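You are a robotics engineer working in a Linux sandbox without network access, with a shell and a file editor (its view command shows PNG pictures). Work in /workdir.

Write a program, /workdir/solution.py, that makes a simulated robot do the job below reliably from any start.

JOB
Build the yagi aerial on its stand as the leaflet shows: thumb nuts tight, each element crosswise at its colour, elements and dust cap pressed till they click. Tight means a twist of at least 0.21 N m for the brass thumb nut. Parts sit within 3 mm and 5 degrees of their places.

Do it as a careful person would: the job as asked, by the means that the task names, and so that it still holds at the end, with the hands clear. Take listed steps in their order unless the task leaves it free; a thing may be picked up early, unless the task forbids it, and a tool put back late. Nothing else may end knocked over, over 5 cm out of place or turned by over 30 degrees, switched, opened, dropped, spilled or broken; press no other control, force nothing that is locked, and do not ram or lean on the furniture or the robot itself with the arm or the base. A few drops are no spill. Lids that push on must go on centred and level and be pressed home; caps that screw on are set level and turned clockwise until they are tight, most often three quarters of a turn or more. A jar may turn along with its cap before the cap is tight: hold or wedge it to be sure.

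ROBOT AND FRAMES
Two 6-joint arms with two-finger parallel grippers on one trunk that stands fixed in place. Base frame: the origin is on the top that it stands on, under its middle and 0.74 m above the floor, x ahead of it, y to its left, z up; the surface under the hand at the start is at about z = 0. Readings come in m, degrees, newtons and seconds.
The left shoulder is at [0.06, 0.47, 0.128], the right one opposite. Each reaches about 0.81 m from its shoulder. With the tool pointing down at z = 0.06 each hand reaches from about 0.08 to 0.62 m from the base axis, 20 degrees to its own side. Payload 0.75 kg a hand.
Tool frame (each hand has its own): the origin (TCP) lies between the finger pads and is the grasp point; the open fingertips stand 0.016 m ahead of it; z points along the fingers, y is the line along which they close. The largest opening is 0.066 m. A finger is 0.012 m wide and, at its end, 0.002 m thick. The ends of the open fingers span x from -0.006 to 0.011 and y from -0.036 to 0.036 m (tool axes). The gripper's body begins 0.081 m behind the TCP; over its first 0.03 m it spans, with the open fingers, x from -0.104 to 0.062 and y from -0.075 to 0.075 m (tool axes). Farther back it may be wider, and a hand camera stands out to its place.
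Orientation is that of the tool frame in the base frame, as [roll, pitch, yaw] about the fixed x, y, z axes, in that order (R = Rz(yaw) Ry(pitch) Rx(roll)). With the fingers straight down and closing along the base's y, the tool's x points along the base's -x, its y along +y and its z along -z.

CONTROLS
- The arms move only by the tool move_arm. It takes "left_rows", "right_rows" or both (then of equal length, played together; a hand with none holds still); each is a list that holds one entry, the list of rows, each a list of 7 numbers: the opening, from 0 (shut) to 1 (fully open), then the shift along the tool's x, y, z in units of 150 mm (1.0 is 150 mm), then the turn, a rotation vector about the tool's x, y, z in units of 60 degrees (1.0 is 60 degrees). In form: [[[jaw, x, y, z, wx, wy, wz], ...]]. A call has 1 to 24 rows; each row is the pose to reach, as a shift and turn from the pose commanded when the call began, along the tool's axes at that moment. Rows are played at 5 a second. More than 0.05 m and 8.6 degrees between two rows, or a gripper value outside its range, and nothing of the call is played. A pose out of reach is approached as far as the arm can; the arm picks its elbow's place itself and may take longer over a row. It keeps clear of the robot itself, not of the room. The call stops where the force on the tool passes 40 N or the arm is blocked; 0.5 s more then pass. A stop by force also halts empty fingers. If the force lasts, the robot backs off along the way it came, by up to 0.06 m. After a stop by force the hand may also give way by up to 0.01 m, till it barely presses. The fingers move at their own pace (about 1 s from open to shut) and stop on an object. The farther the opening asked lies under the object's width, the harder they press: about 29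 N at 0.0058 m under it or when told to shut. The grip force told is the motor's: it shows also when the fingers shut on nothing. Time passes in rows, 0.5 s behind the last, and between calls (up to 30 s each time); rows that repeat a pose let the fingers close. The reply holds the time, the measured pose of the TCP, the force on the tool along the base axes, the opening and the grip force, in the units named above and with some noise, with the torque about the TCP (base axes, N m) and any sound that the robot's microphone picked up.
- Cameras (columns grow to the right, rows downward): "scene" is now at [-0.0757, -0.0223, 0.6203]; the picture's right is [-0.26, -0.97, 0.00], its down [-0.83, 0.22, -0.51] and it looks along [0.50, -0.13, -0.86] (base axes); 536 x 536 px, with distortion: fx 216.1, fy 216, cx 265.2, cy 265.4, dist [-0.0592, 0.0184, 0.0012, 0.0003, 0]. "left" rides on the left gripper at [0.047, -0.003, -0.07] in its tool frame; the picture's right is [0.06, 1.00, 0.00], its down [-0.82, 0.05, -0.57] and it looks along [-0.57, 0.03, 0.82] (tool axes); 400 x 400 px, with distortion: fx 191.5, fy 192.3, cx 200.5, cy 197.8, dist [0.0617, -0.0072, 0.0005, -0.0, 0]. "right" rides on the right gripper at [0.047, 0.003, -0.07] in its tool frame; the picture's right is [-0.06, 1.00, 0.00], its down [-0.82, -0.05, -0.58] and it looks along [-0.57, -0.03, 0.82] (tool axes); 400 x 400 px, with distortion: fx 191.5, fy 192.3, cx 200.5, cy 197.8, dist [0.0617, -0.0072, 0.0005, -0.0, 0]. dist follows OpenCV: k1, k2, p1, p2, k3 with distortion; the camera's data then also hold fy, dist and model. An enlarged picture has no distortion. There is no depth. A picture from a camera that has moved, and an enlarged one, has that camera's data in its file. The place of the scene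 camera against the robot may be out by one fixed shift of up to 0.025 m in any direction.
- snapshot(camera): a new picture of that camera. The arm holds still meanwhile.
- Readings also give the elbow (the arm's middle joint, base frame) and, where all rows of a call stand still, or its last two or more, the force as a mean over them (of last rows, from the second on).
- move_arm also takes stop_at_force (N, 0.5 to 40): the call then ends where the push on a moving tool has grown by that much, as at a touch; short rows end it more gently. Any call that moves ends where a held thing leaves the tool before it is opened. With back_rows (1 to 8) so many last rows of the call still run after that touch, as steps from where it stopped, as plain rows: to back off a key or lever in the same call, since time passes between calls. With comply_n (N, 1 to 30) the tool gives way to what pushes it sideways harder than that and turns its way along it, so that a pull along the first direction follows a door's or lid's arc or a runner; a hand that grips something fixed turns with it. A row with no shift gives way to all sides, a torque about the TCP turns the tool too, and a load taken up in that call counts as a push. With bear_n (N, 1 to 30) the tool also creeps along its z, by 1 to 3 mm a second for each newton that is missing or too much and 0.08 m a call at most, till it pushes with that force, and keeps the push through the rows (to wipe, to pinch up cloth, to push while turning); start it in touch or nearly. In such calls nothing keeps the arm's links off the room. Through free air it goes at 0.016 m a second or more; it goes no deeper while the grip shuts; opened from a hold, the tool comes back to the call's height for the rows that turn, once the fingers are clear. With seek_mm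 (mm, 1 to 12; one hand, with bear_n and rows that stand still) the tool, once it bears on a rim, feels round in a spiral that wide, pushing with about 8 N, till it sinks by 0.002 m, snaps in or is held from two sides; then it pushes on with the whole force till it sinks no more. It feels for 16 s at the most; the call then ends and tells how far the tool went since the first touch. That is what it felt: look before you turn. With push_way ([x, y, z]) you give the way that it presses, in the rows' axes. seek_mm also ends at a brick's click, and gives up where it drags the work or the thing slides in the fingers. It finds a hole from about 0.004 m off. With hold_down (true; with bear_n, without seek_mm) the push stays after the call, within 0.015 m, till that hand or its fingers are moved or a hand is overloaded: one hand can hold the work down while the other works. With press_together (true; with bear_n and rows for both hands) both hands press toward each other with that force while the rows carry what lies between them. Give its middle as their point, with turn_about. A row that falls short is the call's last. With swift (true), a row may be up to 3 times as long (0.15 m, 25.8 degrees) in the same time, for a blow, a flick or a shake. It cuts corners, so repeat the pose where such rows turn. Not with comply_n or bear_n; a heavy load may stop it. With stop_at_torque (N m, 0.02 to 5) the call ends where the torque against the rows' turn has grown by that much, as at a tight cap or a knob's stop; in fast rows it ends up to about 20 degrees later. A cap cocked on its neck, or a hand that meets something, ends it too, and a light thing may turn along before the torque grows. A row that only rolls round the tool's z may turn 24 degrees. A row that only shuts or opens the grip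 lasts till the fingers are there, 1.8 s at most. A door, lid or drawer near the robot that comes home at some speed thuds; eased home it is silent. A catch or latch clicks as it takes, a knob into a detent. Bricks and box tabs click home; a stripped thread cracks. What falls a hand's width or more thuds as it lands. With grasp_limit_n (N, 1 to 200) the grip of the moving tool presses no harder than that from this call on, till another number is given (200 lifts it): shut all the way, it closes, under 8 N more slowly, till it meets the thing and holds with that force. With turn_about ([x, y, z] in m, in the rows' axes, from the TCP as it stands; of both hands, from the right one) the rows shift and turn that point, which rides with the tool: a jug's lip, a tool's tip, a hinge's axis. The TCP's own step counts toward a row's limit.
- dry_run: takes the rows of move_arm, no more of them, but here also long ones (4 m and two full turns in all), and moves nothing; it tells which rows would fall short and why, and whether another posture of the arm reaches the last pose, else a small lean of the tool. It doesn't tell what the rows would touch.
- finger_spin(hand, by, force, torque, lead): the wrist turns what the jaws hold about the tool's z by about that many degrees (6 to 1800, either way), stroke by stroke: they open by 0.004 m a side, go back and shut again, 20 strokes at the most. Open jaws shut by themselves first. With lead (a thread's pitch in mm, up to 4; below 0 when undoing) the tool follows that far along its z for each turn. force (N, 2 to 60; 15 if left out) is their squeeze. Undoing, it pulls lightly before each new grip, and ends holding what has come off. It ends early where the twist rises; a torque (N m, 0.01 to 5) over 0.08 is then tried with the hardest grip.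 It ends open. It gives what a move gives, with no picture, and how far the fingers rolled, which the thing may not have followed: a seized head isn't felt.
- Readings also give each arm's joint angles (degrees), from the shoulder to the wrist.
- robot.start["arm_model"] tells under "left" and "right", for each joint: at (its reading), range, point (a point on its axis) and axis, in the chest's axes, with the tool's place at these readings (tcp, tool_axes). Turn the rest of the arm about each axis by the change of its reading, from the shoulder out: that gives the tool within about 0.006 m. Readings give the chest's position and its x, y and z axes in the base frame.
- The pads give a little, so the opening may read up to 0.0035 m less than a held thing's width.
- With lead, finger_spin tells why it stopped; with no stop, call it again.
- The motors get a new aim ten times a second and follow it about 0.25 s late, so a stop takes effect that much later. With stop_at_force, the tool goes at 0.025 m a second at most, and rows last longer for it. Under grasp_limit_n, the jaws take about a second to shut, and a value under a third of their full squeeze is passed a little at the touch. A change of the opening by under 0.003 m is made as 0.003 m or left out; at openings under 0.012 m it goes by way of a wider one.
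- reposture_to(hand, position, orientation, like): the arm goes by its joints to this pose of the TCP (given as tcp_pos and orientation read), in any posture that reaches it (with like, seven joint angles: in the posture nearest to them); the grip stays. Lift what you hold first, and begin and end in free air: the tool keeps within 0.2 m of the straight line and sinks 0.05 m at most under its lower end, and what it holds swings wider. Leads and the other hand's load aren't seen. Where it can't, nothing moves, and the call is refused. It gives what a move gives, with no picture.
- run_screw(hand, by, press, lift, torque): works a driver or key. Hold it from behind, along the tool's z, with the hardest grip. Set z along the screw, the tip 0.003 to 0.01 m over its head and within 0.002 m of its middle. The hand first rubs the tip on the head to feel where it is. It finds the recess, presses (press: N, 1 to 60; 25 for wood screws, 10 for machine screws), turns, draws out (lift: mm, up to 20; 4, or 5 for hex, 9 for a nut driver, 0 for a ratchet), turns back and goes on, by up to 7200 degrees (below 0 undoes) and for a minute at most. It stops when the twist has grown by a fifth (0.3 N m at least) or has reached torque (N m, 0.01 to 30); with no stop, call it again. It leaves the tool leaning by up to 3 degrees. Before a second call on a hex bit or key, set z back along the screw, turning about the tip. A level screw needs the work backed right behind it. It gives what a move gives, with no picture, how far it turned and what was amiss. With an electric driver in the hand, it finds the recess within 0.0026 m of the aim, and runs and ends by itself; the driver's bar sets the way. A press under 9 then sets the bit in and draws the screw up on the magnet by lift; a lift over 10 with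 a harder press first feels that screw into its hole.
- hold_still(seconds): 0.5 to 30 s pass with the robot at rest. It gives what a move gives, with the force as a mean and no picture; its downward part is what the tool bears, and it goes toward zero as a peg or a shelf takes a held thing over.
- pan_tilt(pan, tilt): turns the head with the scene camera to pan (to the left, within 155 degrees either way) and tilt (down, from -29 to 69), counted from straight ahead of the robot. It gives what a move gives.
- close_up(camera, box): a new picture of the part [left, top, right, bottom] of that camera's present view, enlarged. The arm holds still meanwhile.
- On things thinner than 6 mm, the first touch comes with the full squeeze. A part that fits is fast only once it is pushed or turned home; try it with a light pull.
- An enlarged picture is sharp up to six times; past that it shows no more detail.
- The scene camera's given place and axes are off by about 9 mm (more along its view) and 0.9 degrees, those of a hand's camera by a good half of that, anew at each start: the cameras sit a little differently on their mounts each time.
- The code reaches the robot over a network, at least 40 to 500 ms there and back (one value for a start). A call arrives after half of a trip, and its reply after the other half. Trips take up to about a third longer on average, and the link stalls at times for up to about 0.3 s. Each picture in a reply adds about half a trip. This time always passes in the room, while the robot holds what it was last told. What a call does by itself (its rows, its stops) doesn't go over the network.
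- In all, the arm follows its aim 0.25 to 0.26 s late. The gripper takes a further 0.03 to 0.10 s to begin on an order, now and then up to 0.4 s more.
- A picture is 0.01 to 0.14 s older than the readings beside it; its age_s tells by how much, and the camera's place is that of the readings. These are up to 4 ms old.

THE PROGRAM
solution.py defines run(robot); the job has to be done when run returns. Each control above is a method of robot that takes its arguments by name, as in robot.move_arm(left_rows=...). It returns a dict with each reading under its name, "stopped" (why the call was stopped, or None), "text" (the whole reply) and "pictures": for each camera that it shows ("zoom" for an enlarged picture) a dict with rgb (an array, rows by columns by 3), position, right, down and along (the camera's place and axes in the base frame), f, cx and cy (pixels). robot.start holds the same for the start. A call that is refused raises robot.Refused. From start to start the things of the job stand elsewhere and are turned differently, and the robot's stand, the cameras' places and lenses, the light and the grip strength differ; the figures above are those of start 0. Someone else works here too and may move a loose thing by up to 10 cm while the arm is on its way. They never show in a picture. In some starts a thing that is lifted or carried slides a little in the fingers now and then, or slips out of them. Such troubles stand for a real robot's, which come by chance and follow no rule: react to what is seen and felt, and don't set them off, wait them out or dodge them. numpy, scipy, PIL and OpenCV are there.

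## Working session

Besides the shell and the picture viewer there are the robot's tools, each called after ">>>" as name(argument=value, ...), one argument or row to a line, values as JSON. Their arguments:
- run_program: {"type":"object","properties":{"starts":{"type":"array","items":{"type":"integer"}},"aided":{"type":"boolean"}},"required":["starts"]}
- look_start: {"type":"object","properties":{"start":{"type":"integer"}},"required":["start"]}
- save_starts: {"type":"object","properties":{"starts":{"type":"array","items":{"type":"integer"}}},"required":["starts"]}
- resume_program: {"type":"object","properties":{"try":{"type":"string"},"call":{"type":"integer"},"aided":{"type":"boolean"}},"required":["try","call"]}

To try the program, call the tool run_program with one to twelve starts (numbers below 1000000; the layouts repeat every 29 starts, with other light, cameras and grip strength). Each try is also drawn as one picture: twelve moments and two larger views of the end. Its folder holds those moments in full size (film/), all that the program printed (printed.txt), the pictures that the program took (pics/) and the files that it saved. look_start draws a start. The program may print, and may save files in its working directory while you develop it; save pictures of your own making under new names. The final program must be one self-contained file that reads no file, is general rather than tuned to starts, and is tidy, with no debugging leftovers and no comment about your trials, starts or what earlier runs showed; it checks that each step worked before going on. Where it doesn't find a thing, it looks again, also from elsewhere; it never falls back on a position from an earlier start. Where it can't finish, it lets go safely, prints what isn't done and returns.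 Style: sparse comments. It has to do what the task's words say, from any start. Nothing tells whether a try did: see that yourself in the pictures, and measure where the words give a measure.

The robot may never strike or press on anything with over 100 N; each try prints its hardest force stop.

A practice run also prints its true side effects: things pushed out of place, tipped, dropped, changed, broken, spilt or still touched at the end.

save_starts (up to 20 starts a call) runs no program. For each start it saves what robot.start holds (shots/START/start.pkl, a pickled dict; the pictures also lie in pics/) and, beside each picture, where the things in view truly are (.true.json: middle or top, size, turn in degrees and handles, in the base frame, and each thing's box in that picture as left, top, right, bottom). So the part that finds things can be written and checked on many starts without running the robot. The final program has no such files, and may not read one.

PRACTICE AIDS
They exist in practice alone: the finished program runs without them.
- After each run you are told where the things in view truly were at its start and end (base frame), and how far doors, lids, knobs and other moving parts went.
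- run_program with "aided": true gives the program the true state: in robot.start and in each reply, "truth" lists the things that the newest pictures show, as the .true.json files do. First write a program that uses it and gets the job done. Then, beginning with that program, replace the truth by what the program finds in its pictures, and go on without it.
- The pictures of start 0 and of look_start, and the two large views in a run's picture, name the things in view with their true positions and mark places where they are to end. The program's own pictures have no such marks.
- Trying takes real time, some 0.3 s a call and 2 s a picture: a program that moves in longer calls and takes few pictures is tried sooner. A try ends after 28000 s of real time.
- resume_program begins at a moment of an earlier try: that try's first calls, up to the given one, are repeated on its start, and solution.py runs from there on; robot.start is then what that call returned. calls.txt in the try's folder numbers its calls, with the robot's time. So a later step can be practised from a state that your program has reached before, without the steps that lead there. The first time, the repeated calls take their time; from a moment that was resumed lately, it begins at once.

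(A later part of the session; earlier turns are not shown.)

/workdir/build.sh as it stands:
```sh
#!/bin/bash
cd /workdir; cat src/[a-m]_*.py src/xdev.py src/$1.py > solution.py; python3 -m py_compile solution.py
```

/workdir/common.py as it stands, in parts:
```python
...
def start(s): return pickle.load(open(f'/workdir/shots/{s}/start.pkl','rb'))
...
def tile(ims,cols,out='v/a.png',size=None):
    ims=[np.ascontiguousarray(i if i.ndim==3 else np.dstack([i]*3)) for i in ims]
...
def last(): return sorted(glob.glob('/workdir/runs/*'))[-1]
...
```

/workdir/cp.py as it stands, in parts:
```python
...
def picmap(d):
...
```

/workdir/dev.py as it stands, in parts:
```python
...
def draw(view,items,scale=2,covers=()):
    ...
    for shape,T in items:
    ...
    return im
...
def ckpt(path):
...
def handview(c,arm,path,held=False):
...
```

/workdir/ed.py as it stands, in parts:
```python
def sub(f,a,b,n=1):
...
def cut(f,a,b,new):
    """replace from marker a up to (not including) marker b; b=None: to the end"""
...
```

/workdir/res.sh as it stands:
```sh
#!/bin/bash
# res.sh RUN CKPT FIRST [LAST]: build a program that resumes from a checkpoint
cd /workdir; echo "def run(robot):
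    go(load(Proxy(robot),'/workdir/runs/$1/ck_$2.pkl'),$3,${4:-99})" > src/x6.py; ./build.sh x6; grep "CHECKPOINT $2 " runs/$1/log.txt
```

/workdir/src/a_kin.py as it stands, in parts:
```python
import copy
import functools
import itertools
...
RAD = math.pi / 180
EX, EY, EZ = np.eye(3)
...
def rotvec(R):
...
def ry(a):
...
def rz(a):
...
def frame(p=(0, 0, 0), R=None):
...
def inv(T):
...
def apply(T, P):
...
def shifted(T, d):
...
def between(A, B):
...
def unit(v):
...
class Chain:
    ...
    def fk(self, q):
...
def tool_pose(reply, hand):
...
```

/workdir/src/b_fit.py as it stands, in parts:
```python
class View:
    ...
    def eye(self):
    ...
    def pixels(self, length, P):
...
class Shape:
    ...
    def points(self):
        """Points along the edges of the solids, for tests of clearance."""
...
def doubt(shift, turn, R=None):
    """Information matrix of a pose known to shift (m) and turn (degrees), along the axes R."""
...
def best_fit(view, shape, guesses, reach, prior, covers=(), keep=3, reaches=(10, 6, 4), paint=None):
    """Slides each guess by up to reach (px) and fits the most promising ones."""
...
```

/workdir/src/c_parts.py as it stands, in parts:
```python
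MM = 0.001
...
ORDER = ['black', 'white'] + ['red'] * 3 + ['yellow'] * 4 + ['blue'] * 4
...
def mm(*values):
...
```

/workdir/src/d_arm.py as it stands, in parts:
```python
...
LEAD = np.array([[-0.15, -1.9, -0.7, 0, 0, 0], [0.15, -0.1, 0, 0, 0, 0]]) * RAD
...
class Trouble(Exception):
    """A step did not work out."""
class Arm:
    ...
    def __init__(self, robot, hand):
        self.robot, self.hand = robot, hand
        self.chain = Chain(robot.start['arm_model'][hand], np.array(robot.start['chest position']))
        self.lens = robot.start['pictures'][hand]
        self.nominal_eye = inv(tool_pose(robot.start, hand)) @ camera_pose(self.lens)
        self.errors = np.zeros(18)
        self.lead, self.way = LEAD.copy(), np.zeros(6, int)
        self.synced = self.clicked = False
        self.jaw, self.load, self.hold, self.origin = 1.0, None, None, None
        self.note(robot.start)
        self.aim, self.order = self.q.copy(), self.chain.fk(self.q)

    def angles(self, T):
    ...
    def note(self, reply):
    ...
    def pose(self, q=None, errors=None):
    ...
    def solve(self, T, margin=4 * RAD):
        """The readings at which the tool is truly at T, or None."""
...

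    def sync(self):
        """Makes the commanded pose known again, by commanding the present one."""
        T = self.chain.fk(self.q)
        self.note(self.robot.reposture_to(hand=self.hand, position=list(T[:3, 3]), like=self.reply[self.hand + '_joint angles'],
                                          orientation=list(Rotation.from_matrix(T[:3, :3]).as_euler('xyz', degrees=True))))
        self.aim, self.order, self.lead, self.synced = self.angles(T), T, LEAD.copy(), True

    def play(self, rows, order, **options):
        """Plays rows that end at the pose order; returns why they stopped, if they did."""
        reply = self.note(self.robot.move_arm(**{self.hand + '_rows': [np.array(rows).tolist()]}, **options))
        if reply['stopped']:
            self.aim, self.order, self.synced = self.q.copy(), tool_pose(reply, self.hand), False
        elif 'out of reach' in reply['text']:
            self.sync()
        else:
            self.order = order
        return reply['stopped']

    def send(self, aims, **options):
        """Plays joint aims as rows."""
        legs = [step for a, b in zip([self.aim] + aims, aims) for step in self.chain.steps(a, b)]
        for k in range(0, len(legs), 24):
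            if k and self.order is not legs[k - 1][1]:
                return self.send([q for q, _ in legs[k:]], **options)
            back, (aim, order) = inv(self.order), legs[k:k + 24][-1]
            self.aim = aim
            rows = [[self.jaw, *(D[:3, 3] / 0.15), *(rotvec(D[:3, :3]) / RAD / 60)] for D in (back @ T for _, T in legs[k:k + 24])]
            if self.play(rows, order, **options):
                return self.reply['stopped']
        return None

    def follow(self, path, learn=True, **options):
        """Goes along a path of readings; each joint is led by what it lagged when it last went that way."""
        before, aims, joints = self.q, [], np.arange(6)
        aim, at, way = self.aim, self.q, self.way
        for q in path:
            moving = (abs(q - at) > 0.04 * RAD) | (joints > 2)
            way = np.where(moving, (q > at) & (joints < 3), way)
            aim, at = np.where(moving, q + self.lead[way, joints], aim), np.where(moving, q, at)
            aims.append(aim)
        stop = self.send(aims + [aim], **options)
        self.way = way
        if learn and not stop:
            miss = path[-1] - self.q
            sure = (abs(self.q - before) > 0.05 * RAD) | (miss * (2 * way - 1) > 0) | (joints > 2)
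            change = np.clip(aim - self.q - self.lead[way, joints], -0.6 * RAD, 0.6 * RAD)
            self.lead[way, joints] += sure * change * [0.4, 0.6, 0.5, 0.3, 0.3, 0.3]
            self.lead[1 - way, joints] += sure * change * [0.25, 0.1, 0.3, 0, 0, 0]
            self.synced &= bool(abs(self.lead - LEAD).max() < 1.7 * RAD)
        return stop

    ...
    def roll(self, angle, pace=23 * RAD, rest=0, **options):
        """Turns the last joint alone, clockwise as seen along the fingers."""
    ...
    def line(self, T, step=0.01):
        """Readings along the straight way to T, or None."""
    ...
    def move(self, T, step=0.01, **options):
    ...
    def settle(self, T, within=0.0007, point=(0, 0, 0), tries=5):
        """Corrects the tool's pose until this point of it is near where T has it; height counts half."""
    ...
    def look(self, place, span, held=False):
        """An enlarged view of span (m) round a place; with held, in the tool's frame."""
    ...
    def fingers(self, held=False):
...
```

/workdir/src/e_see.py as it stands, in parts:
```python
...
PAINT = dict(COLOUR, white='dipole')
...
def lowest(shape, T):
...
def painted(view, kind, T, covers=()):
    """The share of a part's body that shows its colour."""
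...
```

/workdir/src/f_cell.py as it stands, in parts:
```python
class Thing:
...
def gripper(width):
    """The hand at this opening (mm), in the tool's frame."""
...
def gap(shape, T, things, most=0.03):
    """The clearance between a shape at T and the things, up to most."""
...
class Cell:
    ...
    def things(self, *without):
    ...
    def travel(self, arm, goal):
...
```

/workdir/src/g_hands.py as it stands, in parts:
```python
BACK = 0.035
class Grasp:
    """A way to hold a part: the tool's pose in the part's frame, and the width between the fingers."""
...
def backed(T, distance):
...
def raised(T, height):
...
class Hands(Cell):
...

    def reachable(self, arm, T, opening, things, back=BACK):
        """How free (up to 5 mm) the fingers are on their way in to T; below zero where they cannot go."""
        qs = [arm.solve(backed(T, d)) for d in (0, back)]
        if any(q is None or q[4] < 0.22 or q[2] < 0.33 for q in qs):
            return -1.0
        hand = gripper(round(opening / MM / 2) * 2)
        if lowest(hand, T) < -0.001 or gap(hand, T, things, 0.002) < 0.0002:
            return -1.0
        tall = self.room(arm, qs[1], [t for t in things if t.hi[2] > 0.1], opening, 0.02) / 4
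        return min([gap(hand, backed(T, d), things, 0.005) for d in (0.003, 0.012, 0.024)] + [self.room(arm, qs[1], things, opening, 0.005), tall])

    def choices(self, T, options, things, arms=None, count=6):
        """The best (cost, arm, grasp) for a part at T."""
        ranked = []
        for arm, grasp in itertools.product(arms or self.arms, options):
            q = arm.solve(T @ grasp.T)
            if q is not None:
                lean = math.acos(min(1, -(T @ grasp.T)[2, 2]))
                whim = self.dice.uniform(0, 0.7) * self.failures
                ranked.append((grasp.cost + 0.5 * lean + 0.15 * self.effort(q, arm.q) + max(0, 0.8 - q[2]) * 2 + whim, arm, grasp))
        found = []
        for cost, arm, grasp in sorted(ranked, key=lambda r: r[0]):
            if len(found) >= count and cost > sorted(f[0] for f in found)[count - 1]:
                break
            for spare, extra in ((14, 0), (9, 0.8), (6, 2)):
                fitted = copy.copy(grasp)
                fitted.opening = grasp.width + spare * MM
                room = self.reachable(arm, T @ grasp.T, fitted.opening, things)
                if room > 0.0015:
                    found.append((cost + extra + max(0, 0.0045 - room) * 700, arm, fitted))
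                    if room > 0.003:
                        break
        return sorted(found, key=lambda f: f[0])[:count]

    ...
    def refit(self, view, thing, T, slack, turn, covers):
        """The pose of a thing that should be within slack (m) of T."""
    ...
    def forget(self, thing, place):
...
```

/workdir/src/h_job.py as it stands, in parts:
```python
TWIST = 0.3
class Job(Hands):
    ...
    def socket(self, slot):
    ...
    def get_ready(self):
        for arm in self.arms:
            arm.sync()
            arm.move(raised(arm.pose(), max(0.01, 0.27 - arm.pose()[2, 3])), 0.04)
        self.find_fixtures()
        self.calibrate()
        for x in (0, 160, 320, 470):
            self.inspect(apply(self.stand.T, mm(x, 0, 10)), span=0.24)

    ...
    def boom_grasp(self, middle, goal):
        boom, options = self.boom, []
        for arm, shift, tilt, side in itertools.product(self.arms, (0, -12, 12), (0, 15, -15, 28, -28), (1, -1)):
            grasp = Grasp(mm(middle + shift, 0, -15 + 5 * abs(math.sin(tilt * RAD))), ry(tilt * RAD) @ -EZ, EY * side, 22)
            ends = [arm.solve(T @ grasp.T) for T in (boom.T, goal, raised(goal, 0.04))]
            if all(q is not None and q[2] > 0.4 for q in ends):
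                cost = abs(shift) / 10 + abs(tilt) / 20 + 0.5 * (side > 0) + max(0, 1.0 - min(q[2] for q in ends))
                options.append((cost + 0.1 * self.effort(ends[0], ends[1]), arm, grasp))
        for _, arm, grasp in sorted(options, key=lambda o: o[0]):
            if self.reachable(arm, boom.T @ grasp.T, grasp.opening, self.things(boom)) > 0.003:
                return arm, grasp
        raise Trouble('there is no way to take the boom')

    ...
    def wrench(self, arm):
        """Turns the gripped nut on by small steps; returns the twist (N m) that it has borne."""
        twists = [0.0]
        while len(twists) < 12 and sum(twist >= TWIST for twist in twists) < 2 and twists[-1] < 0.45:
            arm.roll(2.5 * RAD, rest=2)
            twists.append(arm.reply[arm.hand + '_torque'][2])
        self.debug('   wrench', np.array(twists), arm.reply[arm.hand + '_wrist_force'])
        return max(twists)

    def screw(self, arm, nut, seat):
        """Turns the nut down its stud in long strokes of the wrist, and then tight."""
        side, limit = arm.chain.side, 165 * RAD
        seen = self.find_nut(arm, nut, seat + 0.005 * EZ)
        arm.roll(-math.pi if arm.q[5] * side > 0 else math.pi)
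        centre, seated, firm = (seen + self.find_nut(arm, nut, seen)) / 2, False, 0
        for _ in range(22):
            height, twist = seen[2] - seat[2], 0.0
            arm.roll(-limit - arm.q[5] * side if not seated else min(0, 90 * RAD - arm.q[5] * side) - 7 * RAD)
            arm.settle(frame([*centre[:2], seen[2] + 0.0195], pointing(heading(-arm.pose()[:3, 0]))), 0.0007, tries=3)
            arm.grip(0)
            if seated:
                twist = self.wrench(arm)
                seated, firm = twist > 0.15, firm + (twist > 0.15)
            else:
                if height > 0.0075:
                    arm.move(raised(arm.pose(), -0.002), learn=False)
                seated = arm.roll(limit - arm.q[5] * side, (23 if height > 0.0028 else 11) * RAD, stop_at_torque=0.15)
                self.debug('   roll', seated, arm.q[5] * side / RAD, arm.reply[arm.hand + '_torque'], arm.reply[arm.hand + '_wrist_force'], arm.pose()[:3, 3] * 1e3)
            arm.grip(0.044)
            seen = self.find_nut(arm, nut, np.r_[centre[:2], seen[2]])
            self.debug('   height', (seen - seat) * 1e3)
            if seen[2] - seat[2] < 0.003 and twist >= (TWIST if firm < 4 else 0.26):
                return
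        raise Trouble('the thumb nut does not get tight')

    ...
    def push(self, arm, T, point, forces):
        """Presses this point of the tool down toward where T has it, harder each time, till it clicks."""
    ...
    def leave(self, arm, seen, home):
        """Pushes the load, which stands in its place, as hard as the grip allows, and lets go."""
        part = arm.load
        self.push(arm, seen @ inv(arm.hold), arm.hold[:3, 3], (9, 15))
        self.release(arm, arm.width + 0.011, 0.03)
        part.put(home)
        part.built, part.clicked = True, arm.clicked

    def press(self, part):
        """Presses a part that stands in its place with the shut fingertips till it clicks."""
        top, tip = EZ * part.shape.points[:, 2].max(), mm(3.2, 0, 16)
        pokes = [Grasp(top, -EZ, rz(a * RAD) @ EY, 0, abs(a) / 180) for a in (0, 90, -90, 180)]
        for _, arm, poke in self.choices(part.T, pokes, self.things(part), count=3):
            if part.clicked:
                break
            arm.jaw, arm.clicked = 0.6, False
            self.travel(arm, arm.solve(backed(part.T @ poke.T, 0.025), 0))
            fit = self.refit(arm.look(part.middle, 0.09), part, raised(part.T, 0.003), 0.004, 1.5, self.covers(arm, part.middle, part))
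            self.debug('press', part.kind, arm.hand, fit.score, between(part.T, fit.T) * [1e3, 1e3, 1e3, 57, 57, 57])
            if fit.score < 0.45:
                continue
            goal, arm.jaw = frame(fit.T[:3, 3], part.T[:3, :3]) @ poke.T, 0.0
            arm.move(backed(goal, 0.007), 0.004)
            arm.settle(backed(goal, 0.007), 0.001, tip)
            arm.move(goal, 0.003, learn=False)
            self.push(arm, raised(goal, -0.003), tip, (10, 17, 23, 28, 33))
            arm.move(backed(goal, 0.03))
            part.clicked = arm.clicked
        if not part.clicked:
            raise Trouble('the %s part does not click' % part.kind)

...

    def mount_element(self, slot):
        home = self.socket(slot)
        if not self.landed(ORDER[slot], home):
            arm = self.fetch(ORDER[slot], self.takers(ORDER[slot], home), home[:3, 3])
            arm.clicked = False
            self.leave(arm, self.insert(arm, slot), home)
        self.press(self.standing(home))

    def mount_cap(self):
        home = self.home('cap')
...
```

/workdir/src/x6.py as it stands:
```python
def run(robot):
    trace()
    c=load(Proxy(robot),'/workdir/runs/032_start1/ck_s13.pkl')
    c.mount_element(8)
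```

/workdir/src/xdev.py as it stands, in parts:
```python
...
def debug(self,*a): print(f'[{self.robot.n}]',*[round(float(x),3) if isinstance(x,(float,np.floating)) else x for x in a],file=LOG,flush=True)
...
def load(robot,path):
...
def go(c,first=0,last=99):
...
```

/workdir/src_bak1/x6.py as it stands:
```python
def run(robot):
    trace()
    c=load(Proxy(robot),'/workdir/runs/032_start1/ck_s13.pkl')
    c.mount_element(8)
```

```bash
cd /workdir; awk '/STEP 17/,0' runs/040_start10/log.txt | cut -c1-190 | head -44; python3 - <<'EOF'
import pickle,numpy as np
for s in range(29):
    d=pickle.load(open(f'shots/{s}/start.pkl','rb'))
    print(s,[ (round(d[h+'_tcp_pos'][2],3), round(float(np.hypot(d[h+'_tcp_pos'][0]-0.06,abs(d[h+'_tcp_pos'][1]-y))),2)) for h,y in(('left',.47),('right',-.47))],end='; ')
EOF
```

```text
[897] STEP 17 press in element 11 (blue)
[897] fetch blue [ 380. -400.    6.] cost 0.652
[899] pick blue right score 0.754 shift [-0.29 -0.99  2.98  0.55  0.78  0.55] low 2.602
[901] pick blue right score 0.766 shift [ 0.07 -0.09  0.48  0.2   0.44 -0.11] low 3.302
[905]    at [0.37 0.04 0.91 0.2  0.2  0.08] [12.2, 3.2, -3.5]
[906]    width 16.9 18.0
[908]    hold blue 0.669 [-0.48  0.16  1.02  0.13 -0.47 -0.45] loose 0.743 [-0.35  0.37  5.19]
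[911]    hold blue 0.65 [ 0.47  0.   -0.47 -0.23  0.13  0.  ] loose 0.736 [-0.1   0.53 -6.34]
[911]    boom 0.762 [ 0.92  0.14  0.72 -0.15 -0.46  0.3 ] tip [ 0.17  2.14 34.19] [ 0.95 -6.11 -0.24] [0.1, 0.1, 4.6]
[913]    hold blue 0.684 [ 0.05  0.01 -0.05  0.02 -0.17  0.  ] loose 0.695 [ 0.04 -0.08 -0.74]
[913]    boom 0.752 [ 0.41 -0.3   1.34 -0.16 -0.46  0.38] tip [ 0.1  -0.   18.06] [ 0.57 -0.12 -0.45] [-7.3, -3.6, 0.1]
[916]    settle 0.554
[917]    low [-0.4   0.42  8.27]
[919]    hold blue 0.672 [-1.89 -0.12  0.39  0.08 -1.59 -0.17] loose 0.767 [-2.8   1.65 -9.7 ]
[919]    boom 0.756 [ 0.39 -0.46  1.11 -0.16 -0.49  0.33] tip [0.12 0.37 5.21] [-0.42 -8.02  0.89] [2.6, 7.6, 7.4]
[920]    bear 9 [-1.0, 4.0, 7.3] [0.45, 0.38, -0.02] [-1.73 -4.33  4.78 -1.45 -2.26  2.03]
   SAY 921 stopped in row 6 (right hand): the held thing left the tool; the commanded pose is now the measured one
[927] press blue right 0.493 [-1.04  8.94  4.77 -0.3  -0.33  0.63]
[932]    bear 10 [-0.3, -7.7, 13.6] [-0.4, 0.15, -0.04] [-2.12 -6.86 -3.96 -0.97  0.96 -0.39]
[933]    bear 17 [0.3, -11.2, 15.5] [-0.23, -0.06, 0.05] [-3.59 -9.66 -7.72 -1.59  1.45 -0.62]
[934]    bear 23 [0.2, -13.4, 16.6] [-0.22, -0.15, 0.11] [ -5.76 -12.42 -11.54  -2.1    2.03  -0.86]
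[935]    bear 28 [4.5, -11.7, 16.6] [-0.28, -0.15, 0.08] [ -7.05 -13.3  -15.03  -2.5    2.71  -1.01]
[936]    bear 33 [6.7, -11.3, 21.7] [-0.19, -0.11, 0.05] [ -7.12 -13.26 -15.09  -2.32   2.75  -1.61]
[940] press blue right 0.328 [-1.16  8.42  4.29 -2.31 -0.19  0.89]
[942] press blue right 0.343 [-4.72  7.69  7.76 -0.52 -0.61  0.57]
[942] TROUBLE the blue part does not click
[944] press blue right 0.352 [-4.43  7.81  8.23 -0.63 -0.85  0.6 ]
[946] press blue right 0.488 [-1.29  8.59  6.1  -0.92 -0.3  -0.33]
[949]    bear 10 [-0.5, -7.0, 12.5] [-0.37, 0.13, 0.0] [-3.29 -5.8  -4.68 -1.08  1.07 -0.28]
[950]    bear 17 [1.0, -8.6, 13.8] [-0.33, -0.01, 0.04] [-5.05 -8.66 -8.51 -1.58  1.65 -0.41]
[951]    bear 23 [0.5, -12.8, 15.3] [-0.19, -0.2, 0.07] [ -7.   -11.34 -11.68  -1.98   2.42  -0.65]
   SAY 952 stopped in row 5 (right hand): the force on the tool passed its limit at 40 N (the readings are from after the stop); the commanded pose is now the measured one
[957] press blue right 0.279 [-5.45 -0.09  1.75  0.13 -0.15 -0.  ]
[957] TROUBLE the blue part does not click
[959] press blue right 0.445 [ 2.    8.47  6.64  0.4   0.6  -0.7 ]
[961] press blue right 0.335 [ 3.25  8.09  2.86 -2.56  0.45 -0.39]
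[963] press blue right 0.311 [-3.26  0.98  1.16 -1.91 -1.28  0.1 ]
[963] TROUBLE the blue part does not click
[965] press blue right 0.429 [ 1.99  8.45  6.6   0.32  0.43 -0.73]
[967] press blue right 0.321 [0.42 1.95 4.31 2.04 0.4  0.96]
[969] press blue right 0.308 [-2.91  1.05  0.47 -1.86 -0.99  0.33]
[969] TROUBLE the blue part does not click
[971] press blue right 0.313 [-5.37  1.97 -1.91  1.07 -1.54  0.75]
[973] press blue right 0.292 [-1.02  0.27  6.35 -0.67  0.56 -1.11]
0 [(0.241, 0.43), (0.242, 0.38)]; 1 [(0.352, 0.29), (0.205, 0.34)]; 2 [(0.262, 0.49), (0.242, 0.38)]; 3 [(0.242, 0.38), (0.24, 0.47)]; 4 [(0.242, 0.36), (0.275, 0.47)]; 5 [(0.305, 0.35), (0.205, 0.34)]; 6 [(0.242, 0.37), (0.27, 0.46)]; 7 [(0.365, 0.25), (0.204, 0.34)]; 8 [(0.276, 0.35), (0.262, 0.47)]; 9 [(0.303, 0.36), (0.239, 0.52)]; 10 [(0.241, 0.39), (0.24, 0.46)]; 11 [(0.241, 0.44), (0.241, 0.38)]; 12 [(0.242, 0.36), (0.205, 0.34)]; 13 [(0.29, 0.24), (0.205, 0.34)]; 14 [(0.24, 0.46), (0.307, 0.35)]; 15 [(0.239, 0.51), (0.299, 0.33)]; 16 [(0.285, 0.38), (0.24, 0.46)]; 17 [(0.344, 0.28), (0.204, 0.34)]; 18 [(0.24, 0.5), (0.242, 0.38)]; 19 [(0.346, 0.31), (0.24, 0.51)]; 20 [(0.242, 0.35), (0.241, 0.47)]; 21 [(0.24, 0.46), (0.242, 0.39)]; 22 [(0.305, 0.23), (0.205, 0.34)]; 23 [(0.293, 0.41), (0.241, 0.4)]; 24 [(0.242, 0.4), (0.241, 0.41)]; 25 [(0.284, 0.46), (0.241, 0.38)]; 26 [(0.319, 0.3), (0.204, 0.34)]; 27 [(0.323, 0.24), (0.326, 0.3)]; 28 [(0.24, 0.49), (0.278, 0.41)]; 
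```

```bash
cd /workdir; cat > stat.py <<'EOF'
import re,glob,sys,numpy as np
def nums(s): return [float(x) for x in re.findall(r'-?\d+\.?\d*',s)]
for d in sys.argv[1:]:
    txt=open(d+'/log.txt').read(); row=[]
    for blk in re.split(r'\] STEP ',txt)[1:]:
        if 'press in' not in blk[:30] and 'press on' not in blk[:30]: continue
        ev=''; last=None
        for l in blk.split('\n'):
            if '   boom ' in l and 'tip' in l: last=nums(l.split('tip')[1])
            elif 'heard: snap' in l or 'heard: click' in l: ev+='*'
            elif '   bear ' in l: ev+='%d,'%nums(l.split('bear')[1])[0]
            elif '] press ' in l: ev+='P'
            elif 'left the tool' in l: ev+='L'
            elif 'passed its' in l: ev+='F'
            elif 'TROUBLE' in l: ev+='!'
        row.append('%s%s'%('(%.0f %.0f)'%(last[2],last[4]) if last else '',ev[:24]))
    print(d[-7:],' '.join(row))
EOF
mv stat.py st.py; python3 st.py runs/040_start* runs/035_start3
```

```text
start10 (5 -2)9,*15, (3 -5)9,*15, (7 -8)9,*15, (5 -3)9,*15, (5 -2)!*9, (7 -3)9,15,P*10, (4 -4)9,*15, (4 -4)*9, (5 -9)9,15,* (6 -4)*9, (5 -8)9,LP10,17,23,28,33,PP!PP
start11 (1 -3)9,*15, (2 -5)9,15,* (2 -0)*9, (5 -4)9,15,P*10, (5 -3)*9, (5 -4)9,15,P*10, (4 -7)*9, (4 -4)*9, (4 -5)9,LP*10, (5 -3)*9, (2 -3)*9, (6 -5)9,15,P*10, (6 -3)*9, *9,
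start12 (5 1)*9, (1 -0)*9, (3 -0)*9, (3 -1)!9,15,* (6 -1)9,*15, (3 -3)9,*15, (5 9)9,15,P*10, !!!!!!
start13 (4 1)*9, (4 -1)9,*15, (2 1)*9, (5 -0)9,*15, (4 -2)9,15,* (5 -1)9,*15, (6 -1)9,*15, (3 -3)9,*15, (6 0)*9, (5 0)*9, (6 1)9,15,* (6 -5)9,*15, (7 -6)9,15,P10,*17, *9,
_start2 (5 -1)9,15,P*10, (4 -4)9,*15, (3 -3)9,*15, (5 -2)9,*15, (7 -10)9,15,* (7 -3)*9, (5 -5)*9, !!!!!!
_start4 (5 0)9,*15,F (2 -4)9,*15, (6 -0)9,*15, (6 -1)9,*15, (7 -1)*9, (7 -0)9,*15, (7 -1)9,*15, (7 -2)9,*15, (5 -5)!*9, (6 -5)9,*15, (6 -9)*9, (6 -3)*9, (0 -8)9,15,P*10, 9,*15,
_start5 (3 1)*9, (1 -1)*9, (4 -0)*9, (4 -4)9,15,P*10, (3 -2)9,15,* (5 -2)LL9,*15, (5 -3)9,*15, (4 -4)9,15,P*10, (4 -4)9,15,P*10, (3 -4)*9, (5 -6)9,*15, (6 -1)9,*15, (7 -3)9,15,P*10, 9,*15,
_start7 (4 -2)9,*15, (1 -2)9,*15, (2 0)LL*9, (6 0)9,*15, (5 -1)9,15,* (5 -2)9,*15, (3 -4)*9, (5 1)9,15,P*10, (3 -0)*9, (7 -2)*9, (6 -1)9,15,P10,*17, (5 -2)9,15,P*10, (7 -2)!*9, 9,*15,
_start8 (5 -2)9,15,* (6 -4)9,*15, (5 -1)9,15,P*10, (3 -1)9,*15, (2 -4)!*9, (4 -2)*9, (6 -2)*9, (5 -2)*9, (6 -2)9,*15, (5 -3)*9, (6 -4)*9, (4 -3)9,LP10,*17, (7 -9)9,15,* 9,15,FP10,*17,
_start9 
_start3 (1 2)*9, (2 -3)9,*15, (4 2)9,*15, (3 -1)9,*15,F (7 -1)9,*15,F (2 5)9,15,P*10, (5 -1)9,15,* (5 -4)9,*15, (5 -3)9,*15, (6 -4)*9, (6 -1)*9, (6 -1)9,15,P10,*17, (6 -2)*9, 9,*15,F
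```

```bash
cd /workdir; grep -h "wrench" runs/040_start*/log.txt | cut -c1-130; grep -h "   roll" runs/040_start4/log.txt | cut -c1-150 | head -12; sed -n '/^def best_fit/,$p' src/b_fit.py
```

```text
[262]    wrench [0.   0.14 0.21 0.3  0.38] [-7.7, 8.9, 0.0]
[359]    wrench [0.   0.17 0.11 0.1  0.27 0.27 0.35 0.28 0.24 0.28 0.19 0.11] [-2.9, 5.3, 0.7]
[247]    wrench [0.   0.02 0.12 0.22 0.22 0.13 0.16 0.15 0.25 0.29 0.31 0.29] [-1.7, 3.9, -0.5]
[341]    wrench [0.   0.3  0.31] [-4.9, 8.9, -0.2]
[240]    wrench [0.   0.02 0.13 0.25 0.27 0.23 0.27 0.36 0.36] [-0.5, -1.7, 2.6]
[329]    wrench [0.   0.19 0.25 0.22 0.28 0.21 0.28 0.34 0.35] [-5.9, 3.1, 4.6]
[261]    wrench [0.   0.14 0.07 0.3  0.31] [-1.2, 1.6, 2.4]
[353]    wrench [0.   0.26 0.15 0.19 0.34 0.31] [-1.2, 1.8, 3.2]
[280]    wrench [0.   0.23 0.21 0.25 0.32 0.43] [-3.2, 2.2, -0.4]
[376]    wrench [0.   0.17 0.22 0.2  0.19 0.27 0.36 0.36] [-1.8, 4.1, 2.3]
[297]    wrench [0.   0.15 0.22 0.26 0.22 0.12 0.17 0.22 0.22 0.3  0.32] [0.6, -0.7, 2.4]
[388]    wrench [0.   0.06 0.19 0.27 0.19 0.27 0.26 0.32 0.4 ] [-1.0, 0.6, 2.3]
[249]    wrench [0.   0.22 0.24 0.15 0.3  0.4 ] [1.1, -1.8, 4.6]
[343]    wrench [0.   0.25 0.18 0.21 0.16 0.21 0.35 0.36] [-9.5, 3.1, 4.1]
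[260]    wrench [0.   0.07 0.19 0.27 0.18 0.18 0.21 0.29 0.26 0.42 0.36] [-1.9, 1.3, 0.8]
[365]    wrench [0.   0.19 0.17 0.3  0.28 0.48] [-0.1, -0.4, 5.5]
[246]    wrench [0.   0.14 0.24 0.27 0.3  0.22 0.22 0.16 0.2  0.19 0.19 0.25] [-7.4, 0.8, 1.4]
[341]    wrench [0.   0.18 0.17 0.21 0.31 0.32] [-1.4, 1.1, 0.1]
[244]    roll None 164.152 [0.18, -0.09, 0.05] [0.5, -1.7, 0.7] [237.82 180.    86.16]
[252]    roll None 164.172 [0.14, 0.02, 0.03] [1.3, -3.3, 1.1] [238.32 179.81  84.97]
[260]    roll None 164.211 [-0.05, 0.1, 0.05] [4.8, -7.5, -1.4] [237.12 181.11  83.97]
[268]    roll None 164.033 [0.16, -0.18, 0.01] [-2.1, 4.9, 0.2] [238.92 179.01  82.47]
[276]    roll None 164.677 [0.0, -0.09, -0.01] [4.8, -6.2, -4.0] [237.42 180.72  82.18]
[283]    roll stopped in row 4 (left hand): the torque grew by the amount asked; the commanded pose is now the measured one 20.711 [0.16, 0.11, -0.06]
[334]    roll None 163.915 [-0.01, -0.05, 0.01] [-3.5, 5.0, 1.0] [238.32 124.83  86.75]
[340]    roll None 164.254 [0.19, 0.11, 0.04] [5.5, -9.0, -0.5] [238.42 125.14  85.66]
[348]    roll None 164.306 [-0.39, 0.03, 0.09] [-0.4, 2.3, -0.8] [237.72 125.74  82.98]
[357]    roll None 164.369 [-0.03, 0.08, 0.03] [0.2, -0.3, 2.4] [238.23 125.04  82.28]
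[366]    roll None 164.143 [0.09, -0.04, 0.06] [-2.5, 4.1, 2.3] [238.02 125.24  81.18]
[373]    roll stopped in row 6 (left hand): the torque grew by the amount asked; the commanded pose is now the measured one 40.608 [-0.18, -0.09, -0.0
def best_fit(view, shape, guesses, reach, prior, covers=(), keep=3, reaches=(10, 6, 4), paint=None):
    """Slides each guess by up to reach (px) and fits the most promising ones."""
    slid = sorted((slide(view, shape, T, reach, covers, 3 if reach > 40 else 2 if reach > 9 else 1) for T in guesses), key=lambda s: -s[1])
    return max((fit_shape([view], shape, T, prior, covers, reaches, paint) for T, _ in slid[:keep]), key=lambda fit: fit.score)


def prism(centre, radius, low, high, sides=12):
    angles = (np.arange(sides) + 0.5) * 2 * math.pi / sides
    return Solid([[centre[0] + radius * math.cos(a), centre[1] + radius * math.sin(a), z] for a in angles for z in (low, high)])
```

```bash
cd /workdir; rm -rf src_bak2; cp -r src src_bak2; cat ed.py; cat > t.py <<'EOF'
from ed import *
sub('a_kin.py','import copy\n','import contextlib\nimport copy\n')
cut('d_arm.py','    def sync(self):','    def follow(','''    def sync(self):
        """Makes the commanded pose known again, by commanding the present one."""
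        T = self.chain.fk(self.q)
        with contextlib.suppress(self.robot.Refused):
            self.note(self.robot.reposture_to(hand=self.hand, position=list(T[:3, 3]), like=self.reply[self.hand + '_joint angles'],
                                              orientation=list(Rotation.from_matrix(T[:3, :3]).as_euler('xyz', degrees=True))))
            self.aim, self.order, self.lead, self.synced = self.angles(T), T, LEAD.copy(), True

    def rows(self, poses):
        steps = [inv(self.order) @ T for T in poses]
        return {self.hand + '_rows': [[[self.jaw, *(D[:3, 3] / 0.15).tolist(), *(rotvec(D[:3, :3]) / RAD / 60).tolist()] for D in steps]]}

    def play(self, poses, aim, **options):
        """Plays poses that end at the joint aim; returns why they stopped, if they did."""
        reply = self.note(self.robot.move_arm(**self.rows(poses), **options))
        self.aim, self.order = aim, poses[-1]
        if reply['stopped'] or 'out of reach' in reply['text']:
            self.aim, self.order, self.synced = self.q.copy(), tool_pose(reply, self.hand), False
            if not reply['stopped']:
                self.sync()
        return reply['stopped']

    def send(self, aims, **options):
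        """Plays joint aims as rows."""
        legs = [step for a, b in zip([self.aim] + aims, aims) for step in self.chain.steps(a, b)]
        stop = self.play([T for _, T in legs[:24]], legs[:24][-1][0], **options)
        return self.send([q for q, _ in legs[24:]], **options) if legs[24:] and not stop else stop

    def permitted(self, T):
        """Whether the robot lets the tool come so near its own body."""
        key = tuple(np.round(np.r_[T[:3, 3] / 0.002, T[:3, 1:3].ravel() / 0.1]))
        if key not in self.asked:
            self.asked[key] = 'no clear posture' not in self.robot.dry_run(**self.rows([T]))['text']
        return self.asked[key]

''')
sub('d_arm.py',"self.synced = self.clicked = False\n","self.synced, self.clicked, self.asked = False, False, {}\n")
EOF
grep -n "def roll" -A 10 src/d_arm.py
```

```text
def sub(f,a,b,n=1):
    f='/workdir/src/'+f; s=open(f).read(); assert s.count(a)>=1,(f,a); open(f,'w').write(s.replace(a,b) if n==0 else s.replace(a,b,n))
def cut(f,a,b,new):
    """replace from marker a up to (not including) marker b; b=None: to the end"""
    f='/workdir/src/'+f; s=open(f).read(); i=s.index(a); j=len(s) if b is None else s.index(b,i+1); open(f,'w').write(s[:i]+new+s[j:])
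128:    def roll(self, angle, pace=23 * RAD, rest=0, **options):
129-        """Turns the last joint alone, clockwise as seen along the fingers."""
130-        count = max(1, math.ceil(abs(angle) / pace))
131-        for chunk in np.array_split(np.full(count, angle / count), math.ceil(count / 24)):
132-            turns = np.cumsum(np.r_[chunk, np.zeros(rest)])
133-            self.aim = self.aim + np.eye(6)[5] * turns[-1] * self.chain.side
134-            if self.play([[self.jaw, 0, 0, 0, 0, 0, turn / RAD / 60] for turn in turns], self.order @ frame(R=rz(turns[-1])), **options):
135-                return self.reply['stopped']
136-        return None
137-
138-    def line(self, T, step=0.01):
```

```bash
cd /workdir; cat > t.py <<'EOF'
from ed import *
sub('a_kin.py','import copy\n','import contextlib\nimport copy\n')
cut('d_arm.py','    def sync(self):','    def follow(','''    def sync(self):
        """Makes the commanded pose known again, by commanding the present one."""
        T = self.chain.fk(self.q)
        with contextlib.suppress(self.robot.Refused):
            self.note(self.robot.reposture_to(hand=self.hand, position=list(T[:3, 3]), like=self.reply[self.hand + '_joint angles'],
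                                              orientation=list(Rotation.from_matrix(T[:3, :3]).as_euler('xyz', degrees=True))))
            self.aim, self.order, self.lead, self.synced = self.angles(T), T, LEAD.copy(), True

    def row(self, T):
        D = inv(self.order) @ T
        return np.r_[self.jaw, D[:3, 3] / 0.15, rotvec(D[:3, :3]) / RAD / 60].tolist()

    def play(self, rows, aim, order, **options):
        """Plays rows that end at the joint aim and the pose order; returns why they stopped, if they did."""
        reply = self.note(self.robot.move_arm(**{self.hand + '_rows': [rows]}, **options))
        self.aim, self.order = aim, order
        if reply['stopped'] or 'out of reach' in reply['text']:
            self.aim, self.order, self.synced = self.q.copy(), tool_pose(reply, self.hand), False
            if not reply['stopped']:
                self.sync()
        return reply['stopped']

    def send(self, aims, **options):
        """Plays joint aims as rows."""
        legs = [step for a, b in zip([self.aim] + aims, aims) for step in self.chain.steps(a, b)]
        stop = self.play([self.row(T) for _, T in legs[:24]], *legs[:24][-1], **options)
        return self.send([q for q, _ in legs[24:]], **options) if legs[24:] and not stop else stop

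    def permitted(self, T):
        """Whether the robot lets the tool come so near its own body."""
        key = tuple(np.round(np.r_[T[:3, 3] / 0.002, T[:3, 1:3].ravel() / 0.1]))
        if key not in self.asked:
            self.asked[key] = 'no clear posture' not in self.robot.dry_run(**{self.hand + '_rows': [[self.row(T)]]})['text']
        return self.asked[key]

''')
sub('d_arm.py',"self.synced = self.clicked = False\n","self.synced, self.clicked, self.asked = False, False, {}\n")
cut('d_arm.py','        for chunk in np.array_split','    def line(','''        turns = np.cumsum([angle / count] * count + [0] * rest).tolist()
        rows = [[self.jaw, 0, 0, 0, 0, 0, turn / RAD / 60] for turn in turns]
        return self.play(rows, self.aim + np.eye(6)[5] * angle * self.chain.side, self.order @ frame(R=rz(angle)), **options)

''')
sub('d_arm.py',"count = max(1, math.ceil(abs(angle) / pace))","count = int(np.clip(math.ceil(abs(angle) / pace), 1, 24 - rest))")
cut('g_hands.py','    def reachable(','    def choices(','''    def reachable(self, arm, T, opening, things, ask=False):
        """How free (up to 5 mm) the fingers are on their way in to T; below zero where they cannot go."""
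        qs = [arm.solve(backed(T, d)) for d in (0, BACK)]
        if any(q is None or q[4] < 0.22 or q[2] < 0.33 for q in qs):
            return -1.0
        hand = gripper(round(opening / MM / 2) * 2)
        if lowest(hand, T) < -0.001 or gap(hand, T, things, 0.002) < 0.0002:
            return -1.0
        tall = self.room(arm, qs[1], [t for t in things if t.hi[2] > 0.1], opening, 0.02) / 4
        room = min([gap(hand, backed(T, d), things, 0.005) for d in (0.003, 0.012, 0.024)] + [self.room(arm, qs[1], things, opening, 0.005), tall])
        for read in (arm.chain.fk(q) for q in qs if room > 0.0015):
            inward = unit(min((t.middle - read[:3, 3] for t in self.body), key=np.linalg.norm) * [1, 1, 0])
            if gap(hand, read, self.body, 0.04) < 0.04 and not (ask and arm.permitted(shifted(read, 0.002 * inward))):
                return -1.0
        return room

''')
sub('g_hands.py',"room = self.reachable(arm, T @ grasp.T, fitted.opening, things)","room = self.reachable(arm, T @ grasp.T, fitted.opening, things, True)")
sub('h_job.py',"self.things(boom)) > 0.003","self.things(boom), True) > 0.003")
sub('h_job.py',"arm.move(raised(arm.pose(), max(0.01, 0.27 - arm.pose()[2, 3])), 0.04)","arm.follow([arm.q - np.eye(6)[1] * np.clip(3 * (0.27 - arm.pose()[2, 3]), 0.03, 0.2)])")
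sub('h_job.py',"arm.hold[:3, 3], (9, 15))","arm.hold[:3, 3], (9,))")
sub('h_job.py','"""Pushes the load, which stands in its place, as hard as the grip allows, and lets go."""','"""Pushes the load, which stands in its place, as hard as the grip safely allows, and lets go."""')
cut('h_job.py','        twists = [0.0]','    def screw(','''        twists, borne = [0.0], 0.0
        while len(twists) < 12 and borne < TWIST + 0.01:
            arm.roll(2.5 * RAD, rest=2)
            twists.append(arm.reply[arm.hand + '_torque'][2])
            borne = np.mean(sorted(twists)[-2:])
        self.debug('   wrench', np.array(twists), arm.reply[arm.hand + '_wrist_force'])
        return borne

''')
sub('h_job.py',"(TWIST if firm < 4 else 0.26)","(TWIST if firm < 3 else 0.27)")
EOF
python3 t.py; grep -n "roll(" src/*.py | cut -c1-170
```

```text
src/d_arm.py:132:    def roll(self, angle, pace=23 * RAD, rest=0, **options):
src/e_see.py:60:                return np.roll(cv2.blur(np.ascontiguousarray(turned[..., layer]), box), shift, (0, 1))
src/e_see.py:134:        sides = [pair for pair in zip(hull, np.roll(hull, 1, 0)) if np.linalg.norm(pair[0] - pair[1]) > 0.2]
src/h_job.py:248:            arm.roll(2.5 * RAD, rest=2)
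src/h_job.py:258:        arm.roll(-math.pi if arm.q[5] * side > 0 else math.pi)
src/h_job.py:262:            arm.roll(-limit - arm.q[5] * side if not seated else min(0, 90 * RAD - arm.q[5] * side) - 7 * RAD)
src/h_job.py:271:                seated = arm.roll(limit - arm.q[5] * side, (23 if height > 0.0028 else 11) * RAD, stop_at_torque=0.15)
src/h_job.py:294:            arm.roll(165 * RAD - arm.q[5] * arm.chain.side, stop_at_torque=0.15)
```

```bash
cd /workdir; cat > t.py <<'EOF'
from ed import *
cut('h_job.py','    def press(self, part):','    def mount_element(','''    def perch(self, arm, part):
        """Looks for a part at its place on the aerial; returns its pose if it stands there, and takes it for loose if it leans."""
        home, view, covers = part.T, arm.look(part.middle, 0.1), self.covers(arm, part.middle, part)
        fit = self.refit(view, part, raised(home, 0.004), 0.004, 2, covers)
        if fit.score < 0.62 and part.kind in ORDER:
            guesses = [home @ frame(-3 * MM * EZ, rz(yaw * RAD) @ ry(pitch * RAD)) @ frame(mm(-6 * (pitch > 70) + 6 * (pitch < -70), 0, 12))
                       for pitch in (-90, -60, -40, -20, 20, 40, 60, 90) for yaw in (0, -20, 20)]
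            leaning = best_fit(view, part.shape, guesses, view.pixels(0.012, part.middle), doubt((0.008, 0.008, 0.004), 12), covers, 5,
                               paint=view.paint[PAINT.get(part.kind, part.kind)])
            fit = leaning if leaning.score > fit.score + 0.05 else fit
        self.debug('perch', part.kind, arm.hand, fit.score, painted(view, part.kind, fit.T, covers), between(home, fit.T) * [1e3, 1e3, 1e3, 57, 57, 57])
        if fit.score < 0.5 or painted(view, part.kind, fit.T, covers) < 0.4:
            return None
        if fit.T[2, 2] > 0.97 and np.linalg.norm((fit.T - home)[:2, 3]) < 0.005:
            return fit.T
        self.parts.append(Thing(part.kind, fit.T, sure=True))
        self.parts = [t for t in self.parts if t is not part]
        raise Trouble('the %s part has fallen over' % part.kind)

    def press(self, part):
        """Presses a part that stands in its place with the shut fingertips till it clicks."""
        top, tip, seen = EZ * part.shape.points[:, 2].max(), mm(3.2, 0, 16), False
        pokes = [Grasp(top, -EZ, rz(a * RAD) @ EY, 0, abs(a) / 180) for a in (0, 90, -90, 180)]
        for _, arm, poke in self.choices(part.T, pokes, self.things(part), count=3):
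            arm.jaw, arm.clicked = 0.6, False
            self.travel(arm, arm.solve(backed(part.T @ poke.T, 0.025), 0))
            T = self.perch(arm, part)
            if T is None:
                continue
            goal, arm.jaw, seen = frame(apply(T, top) - top, part.T[:3, :3]) @ poke.T, 0.0, True
            arm.move(backed(goal, 0.007), 0.004)
            arm.settle(backed(goal, 0.007), 0.001, tip)
            arm.move(goal, 0.003, learn=False)
            self.push(arm, raised(goal, -0.003), tip, (10, 17, 23, 28, 33))
            arm.move(backed(goal, 0.03))
            part.clicked = arm.clicked
            if part.clicked:
                return
        if not seen:
            self.forget(part, part.middle)
        raise Trouble('the %s part does not click' % part.kind)

    def standing(self, home):
        return next((t for t in self.parts if t.built and np.allclose(t.T[:3, 3], home[:3, 3])), None)

    def landed(self, kind, home):
        """The part that stands on home, also if it got there by slipping from the fingers."""
        if not self.standing(home) and any(np.linalg.norm((p - home[:3, 3])[:2]) < 0.03 for p in self.lost):
            part, lost, self.lost = Thing(kind, home), self.lost, []
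            if self.perch(self.view(home[:3, 3]) or self.arms[0], part) is None:
                self.lost = lost
            else:
                part.built = True
                self.parts.append(part)
        return self.standing(home)

''')
sub('h_job.py',"""        self.press(self.standing(home))

    def mount_cap""","""        if not self.standing(home).clicked:
            self.press(self.standing(home))

    def mount_cap""")
sub('h_job.py',"""        self.press(self.standing(home))

    def steps""","""        if not self.standing(home).clicked:
            self.press(self.standing(home))

    def steps""")
EOF
python3 t.py; cat cp.py; cat > t.py <<'EOF'
from dev import *
from cp import picmap
import sys
d='runs/040_start10'; c=ckpt(d+'/ck_s16.pkl'); pm=picmap(d); ims=[]
home=c.socket(10); arm=c.arms[1]
for n in (927,940,942,944,946,957,959):
    view,q=handview(c,arm,pm[n]); arm.q=q; arm.width=0.04; arm.look=lambda *a,**k:view
    part=Thing('blue',home); part.built=True; c.parts=[t for t in c.parts if t.built]; t=time.time()
    try: T=c.perch(arm,part)
    except Trouble as e: T=c.parts[-1].T; print(e, round(time.time()-t,1))
    ims.append(draw(view,[] if T is None else [(part.shape,T)],1))
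tile(ims,'v/a.png',4)
EOF
python3 t.py
```

```text
from common import *
import sys,os
def picmap(d):
    calls=[int(l.split()[0]) for l in open(d+'/calls.txt') if l.split() and l.split()[0].isdigit() and l.split()[-1] in('close_up','snapshot')]
    F=sorted([f for f in glob.glob(d+'/pics/*.png') if not os.path.basename(f).startswith('000_')],key=lambda f:int(f.split('/')[-1].split('_')[0]))
    return dict(zip(calls[len(calls)-len(F):],[f[:-4] for f in F]))
if __name__=='__main__':
    d='runs/'+sys.argv[1]; M=picmap(d); want=[]
    for a in sys.argv[2:]:
        lo,hi=(a.split('-')*2)[:2]; want+=[c for c in M if int(lo)<=c<=int(hi)]
    ims=[cv2.resize(np.array(Image.open(M[c]+'.png').convert('RGB')),(400,400),interpolation=cv2.INTER_AREA) for c in want]
    for im,c in zip(ims,want): cv2.putText(im,str(c),(5,25),0,.8,(255,0,255),2)
    tile(ims,min(4,len(ims)),size=400 if len(ims)<=8 else 300); print(want)
[897] perch blue right 0.754 1.0 [ -0.79   3.76   9.38 -44.21  -2.15  -0.54]
the blue part has fallen over 0.2
[897] perch blue right 0.689 0.938 [  0.19   5.07   9.11 -41.09  -3.18  -1.03]
the blue part has fallen over 0.2
[897] perch blue right 0.68 1.0 [ -1.69   4.69   9.2  -40.98  -5.47  -2.18]
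the blue part has fallen over 0.2
[897] perch blue right 0.678 1.0 [ -1.67   4.99   9.   -40.51  -5.77  -2.89]
the blue part has fallen over 0.2
[897] perch blue right 0.72 1.0 [ -0.87   3.41   9.76 -44.17  -3.76  -1.33]
the blue part has fallen over 0.2
[897] perch blue right 0.732 1.0 [  2.09   4.41   9.47 -45.18   7.99   3.8 ]
the blue part has fallen over 0.2
[897] perch blue right 0.661 1.0 [  1.3    4.04   9.19 -39.4    7.25   2.65]
the blue part has fallen over 0.2Traceback (most recent call last):
  File "/workdir/t.py", line 12, in <module>
    tile(ims,'v/a.png',4)
    ~~~~^^^^^^^^^^^^^^^^^
  File "/workdir/common.py", line 21, in tile
    M=np.zeros((h*((len(ims)+cols-1)//cols),w*cols,3),np.uint8)
                    ~~~~~~~~^~~~~
TypeError: unsupported operand type(s) for +: 'int' and 'str'
```

```bash
cd /workdir; ./res.sh 040_start10 fail 17
```

```text
[982] CHECKPOINT fail calls 982 clock 1461.3 real 1588 cpu 59
```

>>> resume_program(
  try="040_start10",
  call=982,
  aided=true,
)

```text
start 10: the program ran to its end; ended at 1725 s after 172 calls; force stops 1, the hardest at 40 N; side effects: none; picture: runs/044_start10/film.png
truly, at the start (base frame, m): aerial boom middle [0.401, -0.104, 0.01], turned -88.0 degrees; brass thumb nut middle [0.476, 0.133, 0.008], turned -116.0 degrees; brass thumb nut middle [0.41, 0.245, 0.008], turned -179.0 degrees; black reflector middle [0.229, 0.161, 0.006], turned -158.0 degrees; white dipole middle [0.318, -0.001, 0.016], turned -5.0 degrees; red director middle [0.22, 0.429, 0.006], turned -1.0 degrees; red director middle [0.418, 0.312, 0.006], turned -142.0 degrees; red director middle [0.235, -0.508, 0.006], turned -48.0 degrees; yellow director middle [0.371, 0.412, 0.006],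 turned -45.0 degrees; yellow director middle [0.477, -0.185, 0.006], turned 43.0 degrees; yellow director middle [0.433, -0.451, 0.006], turned -87.0 degrees; yellow director middle [0.08, -0.297, 0.006], turned -134.0 degrees; blue director middle [0.349, 0.237, 0.006], turned 58.0 degrees; blue director middle [0.277, -0.362, 0.011], turned -90.0 degrees; blue director middle [0.231, -0.195, 0.006], turned -72.0 degrees; blue director middle [0.136, -0.156, 0.006], turned -25.0 degrees
truly, at the end (base frame, m): aerial boom middle [0.29, -0.099, 0.05], turned -90.0 degrees; brass thumb nut middle [0.29, 0.073, 0.068], turned 158.0 degrees; brass thumb nut middle [0.29, 0.128, 0.068], turned 14.0 degrees; black reflector middle [0.29, 0.029, 0.065], turned -88.0 degrees; white dipole middle [0.29, -0.001, 0.07], turned -88.0 degrees; red director middle [0.29, -0.091, 0.065], turned -89.0 degrees; red director middle [0.29, -0.031, 0.065], turned -89.0 degrees; red director middle [0.29, -0.061, 0.065], turned -89.0 degrees; yellow director middle [0.29, -0.211, 0.065], turned -90.0 degrees; yellow director middle [0.29, -0.121, 0.065], turned -91.0 degrees; yellow director middle [0.29, -0.181, 0.065], turned -90.0 degrees; yellow director middle [0.29, -0.151, 0.065], turned -89.0 degrees; blue director middle [0.291, -0.331, 0.065], turned -89.0 degrees; blue director middle [0.29, -0.271, 0.065], turned -89.0 degrees; blue director middle [0.29, -0.241, 0.065], turned -90.0 degrees; blue director middle [0.291, -0.301, 0.065], turned -90.0 degrees
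DONE
```

```bash
cd /workdir; ./build.sh x5
```

```text
(no output)
```

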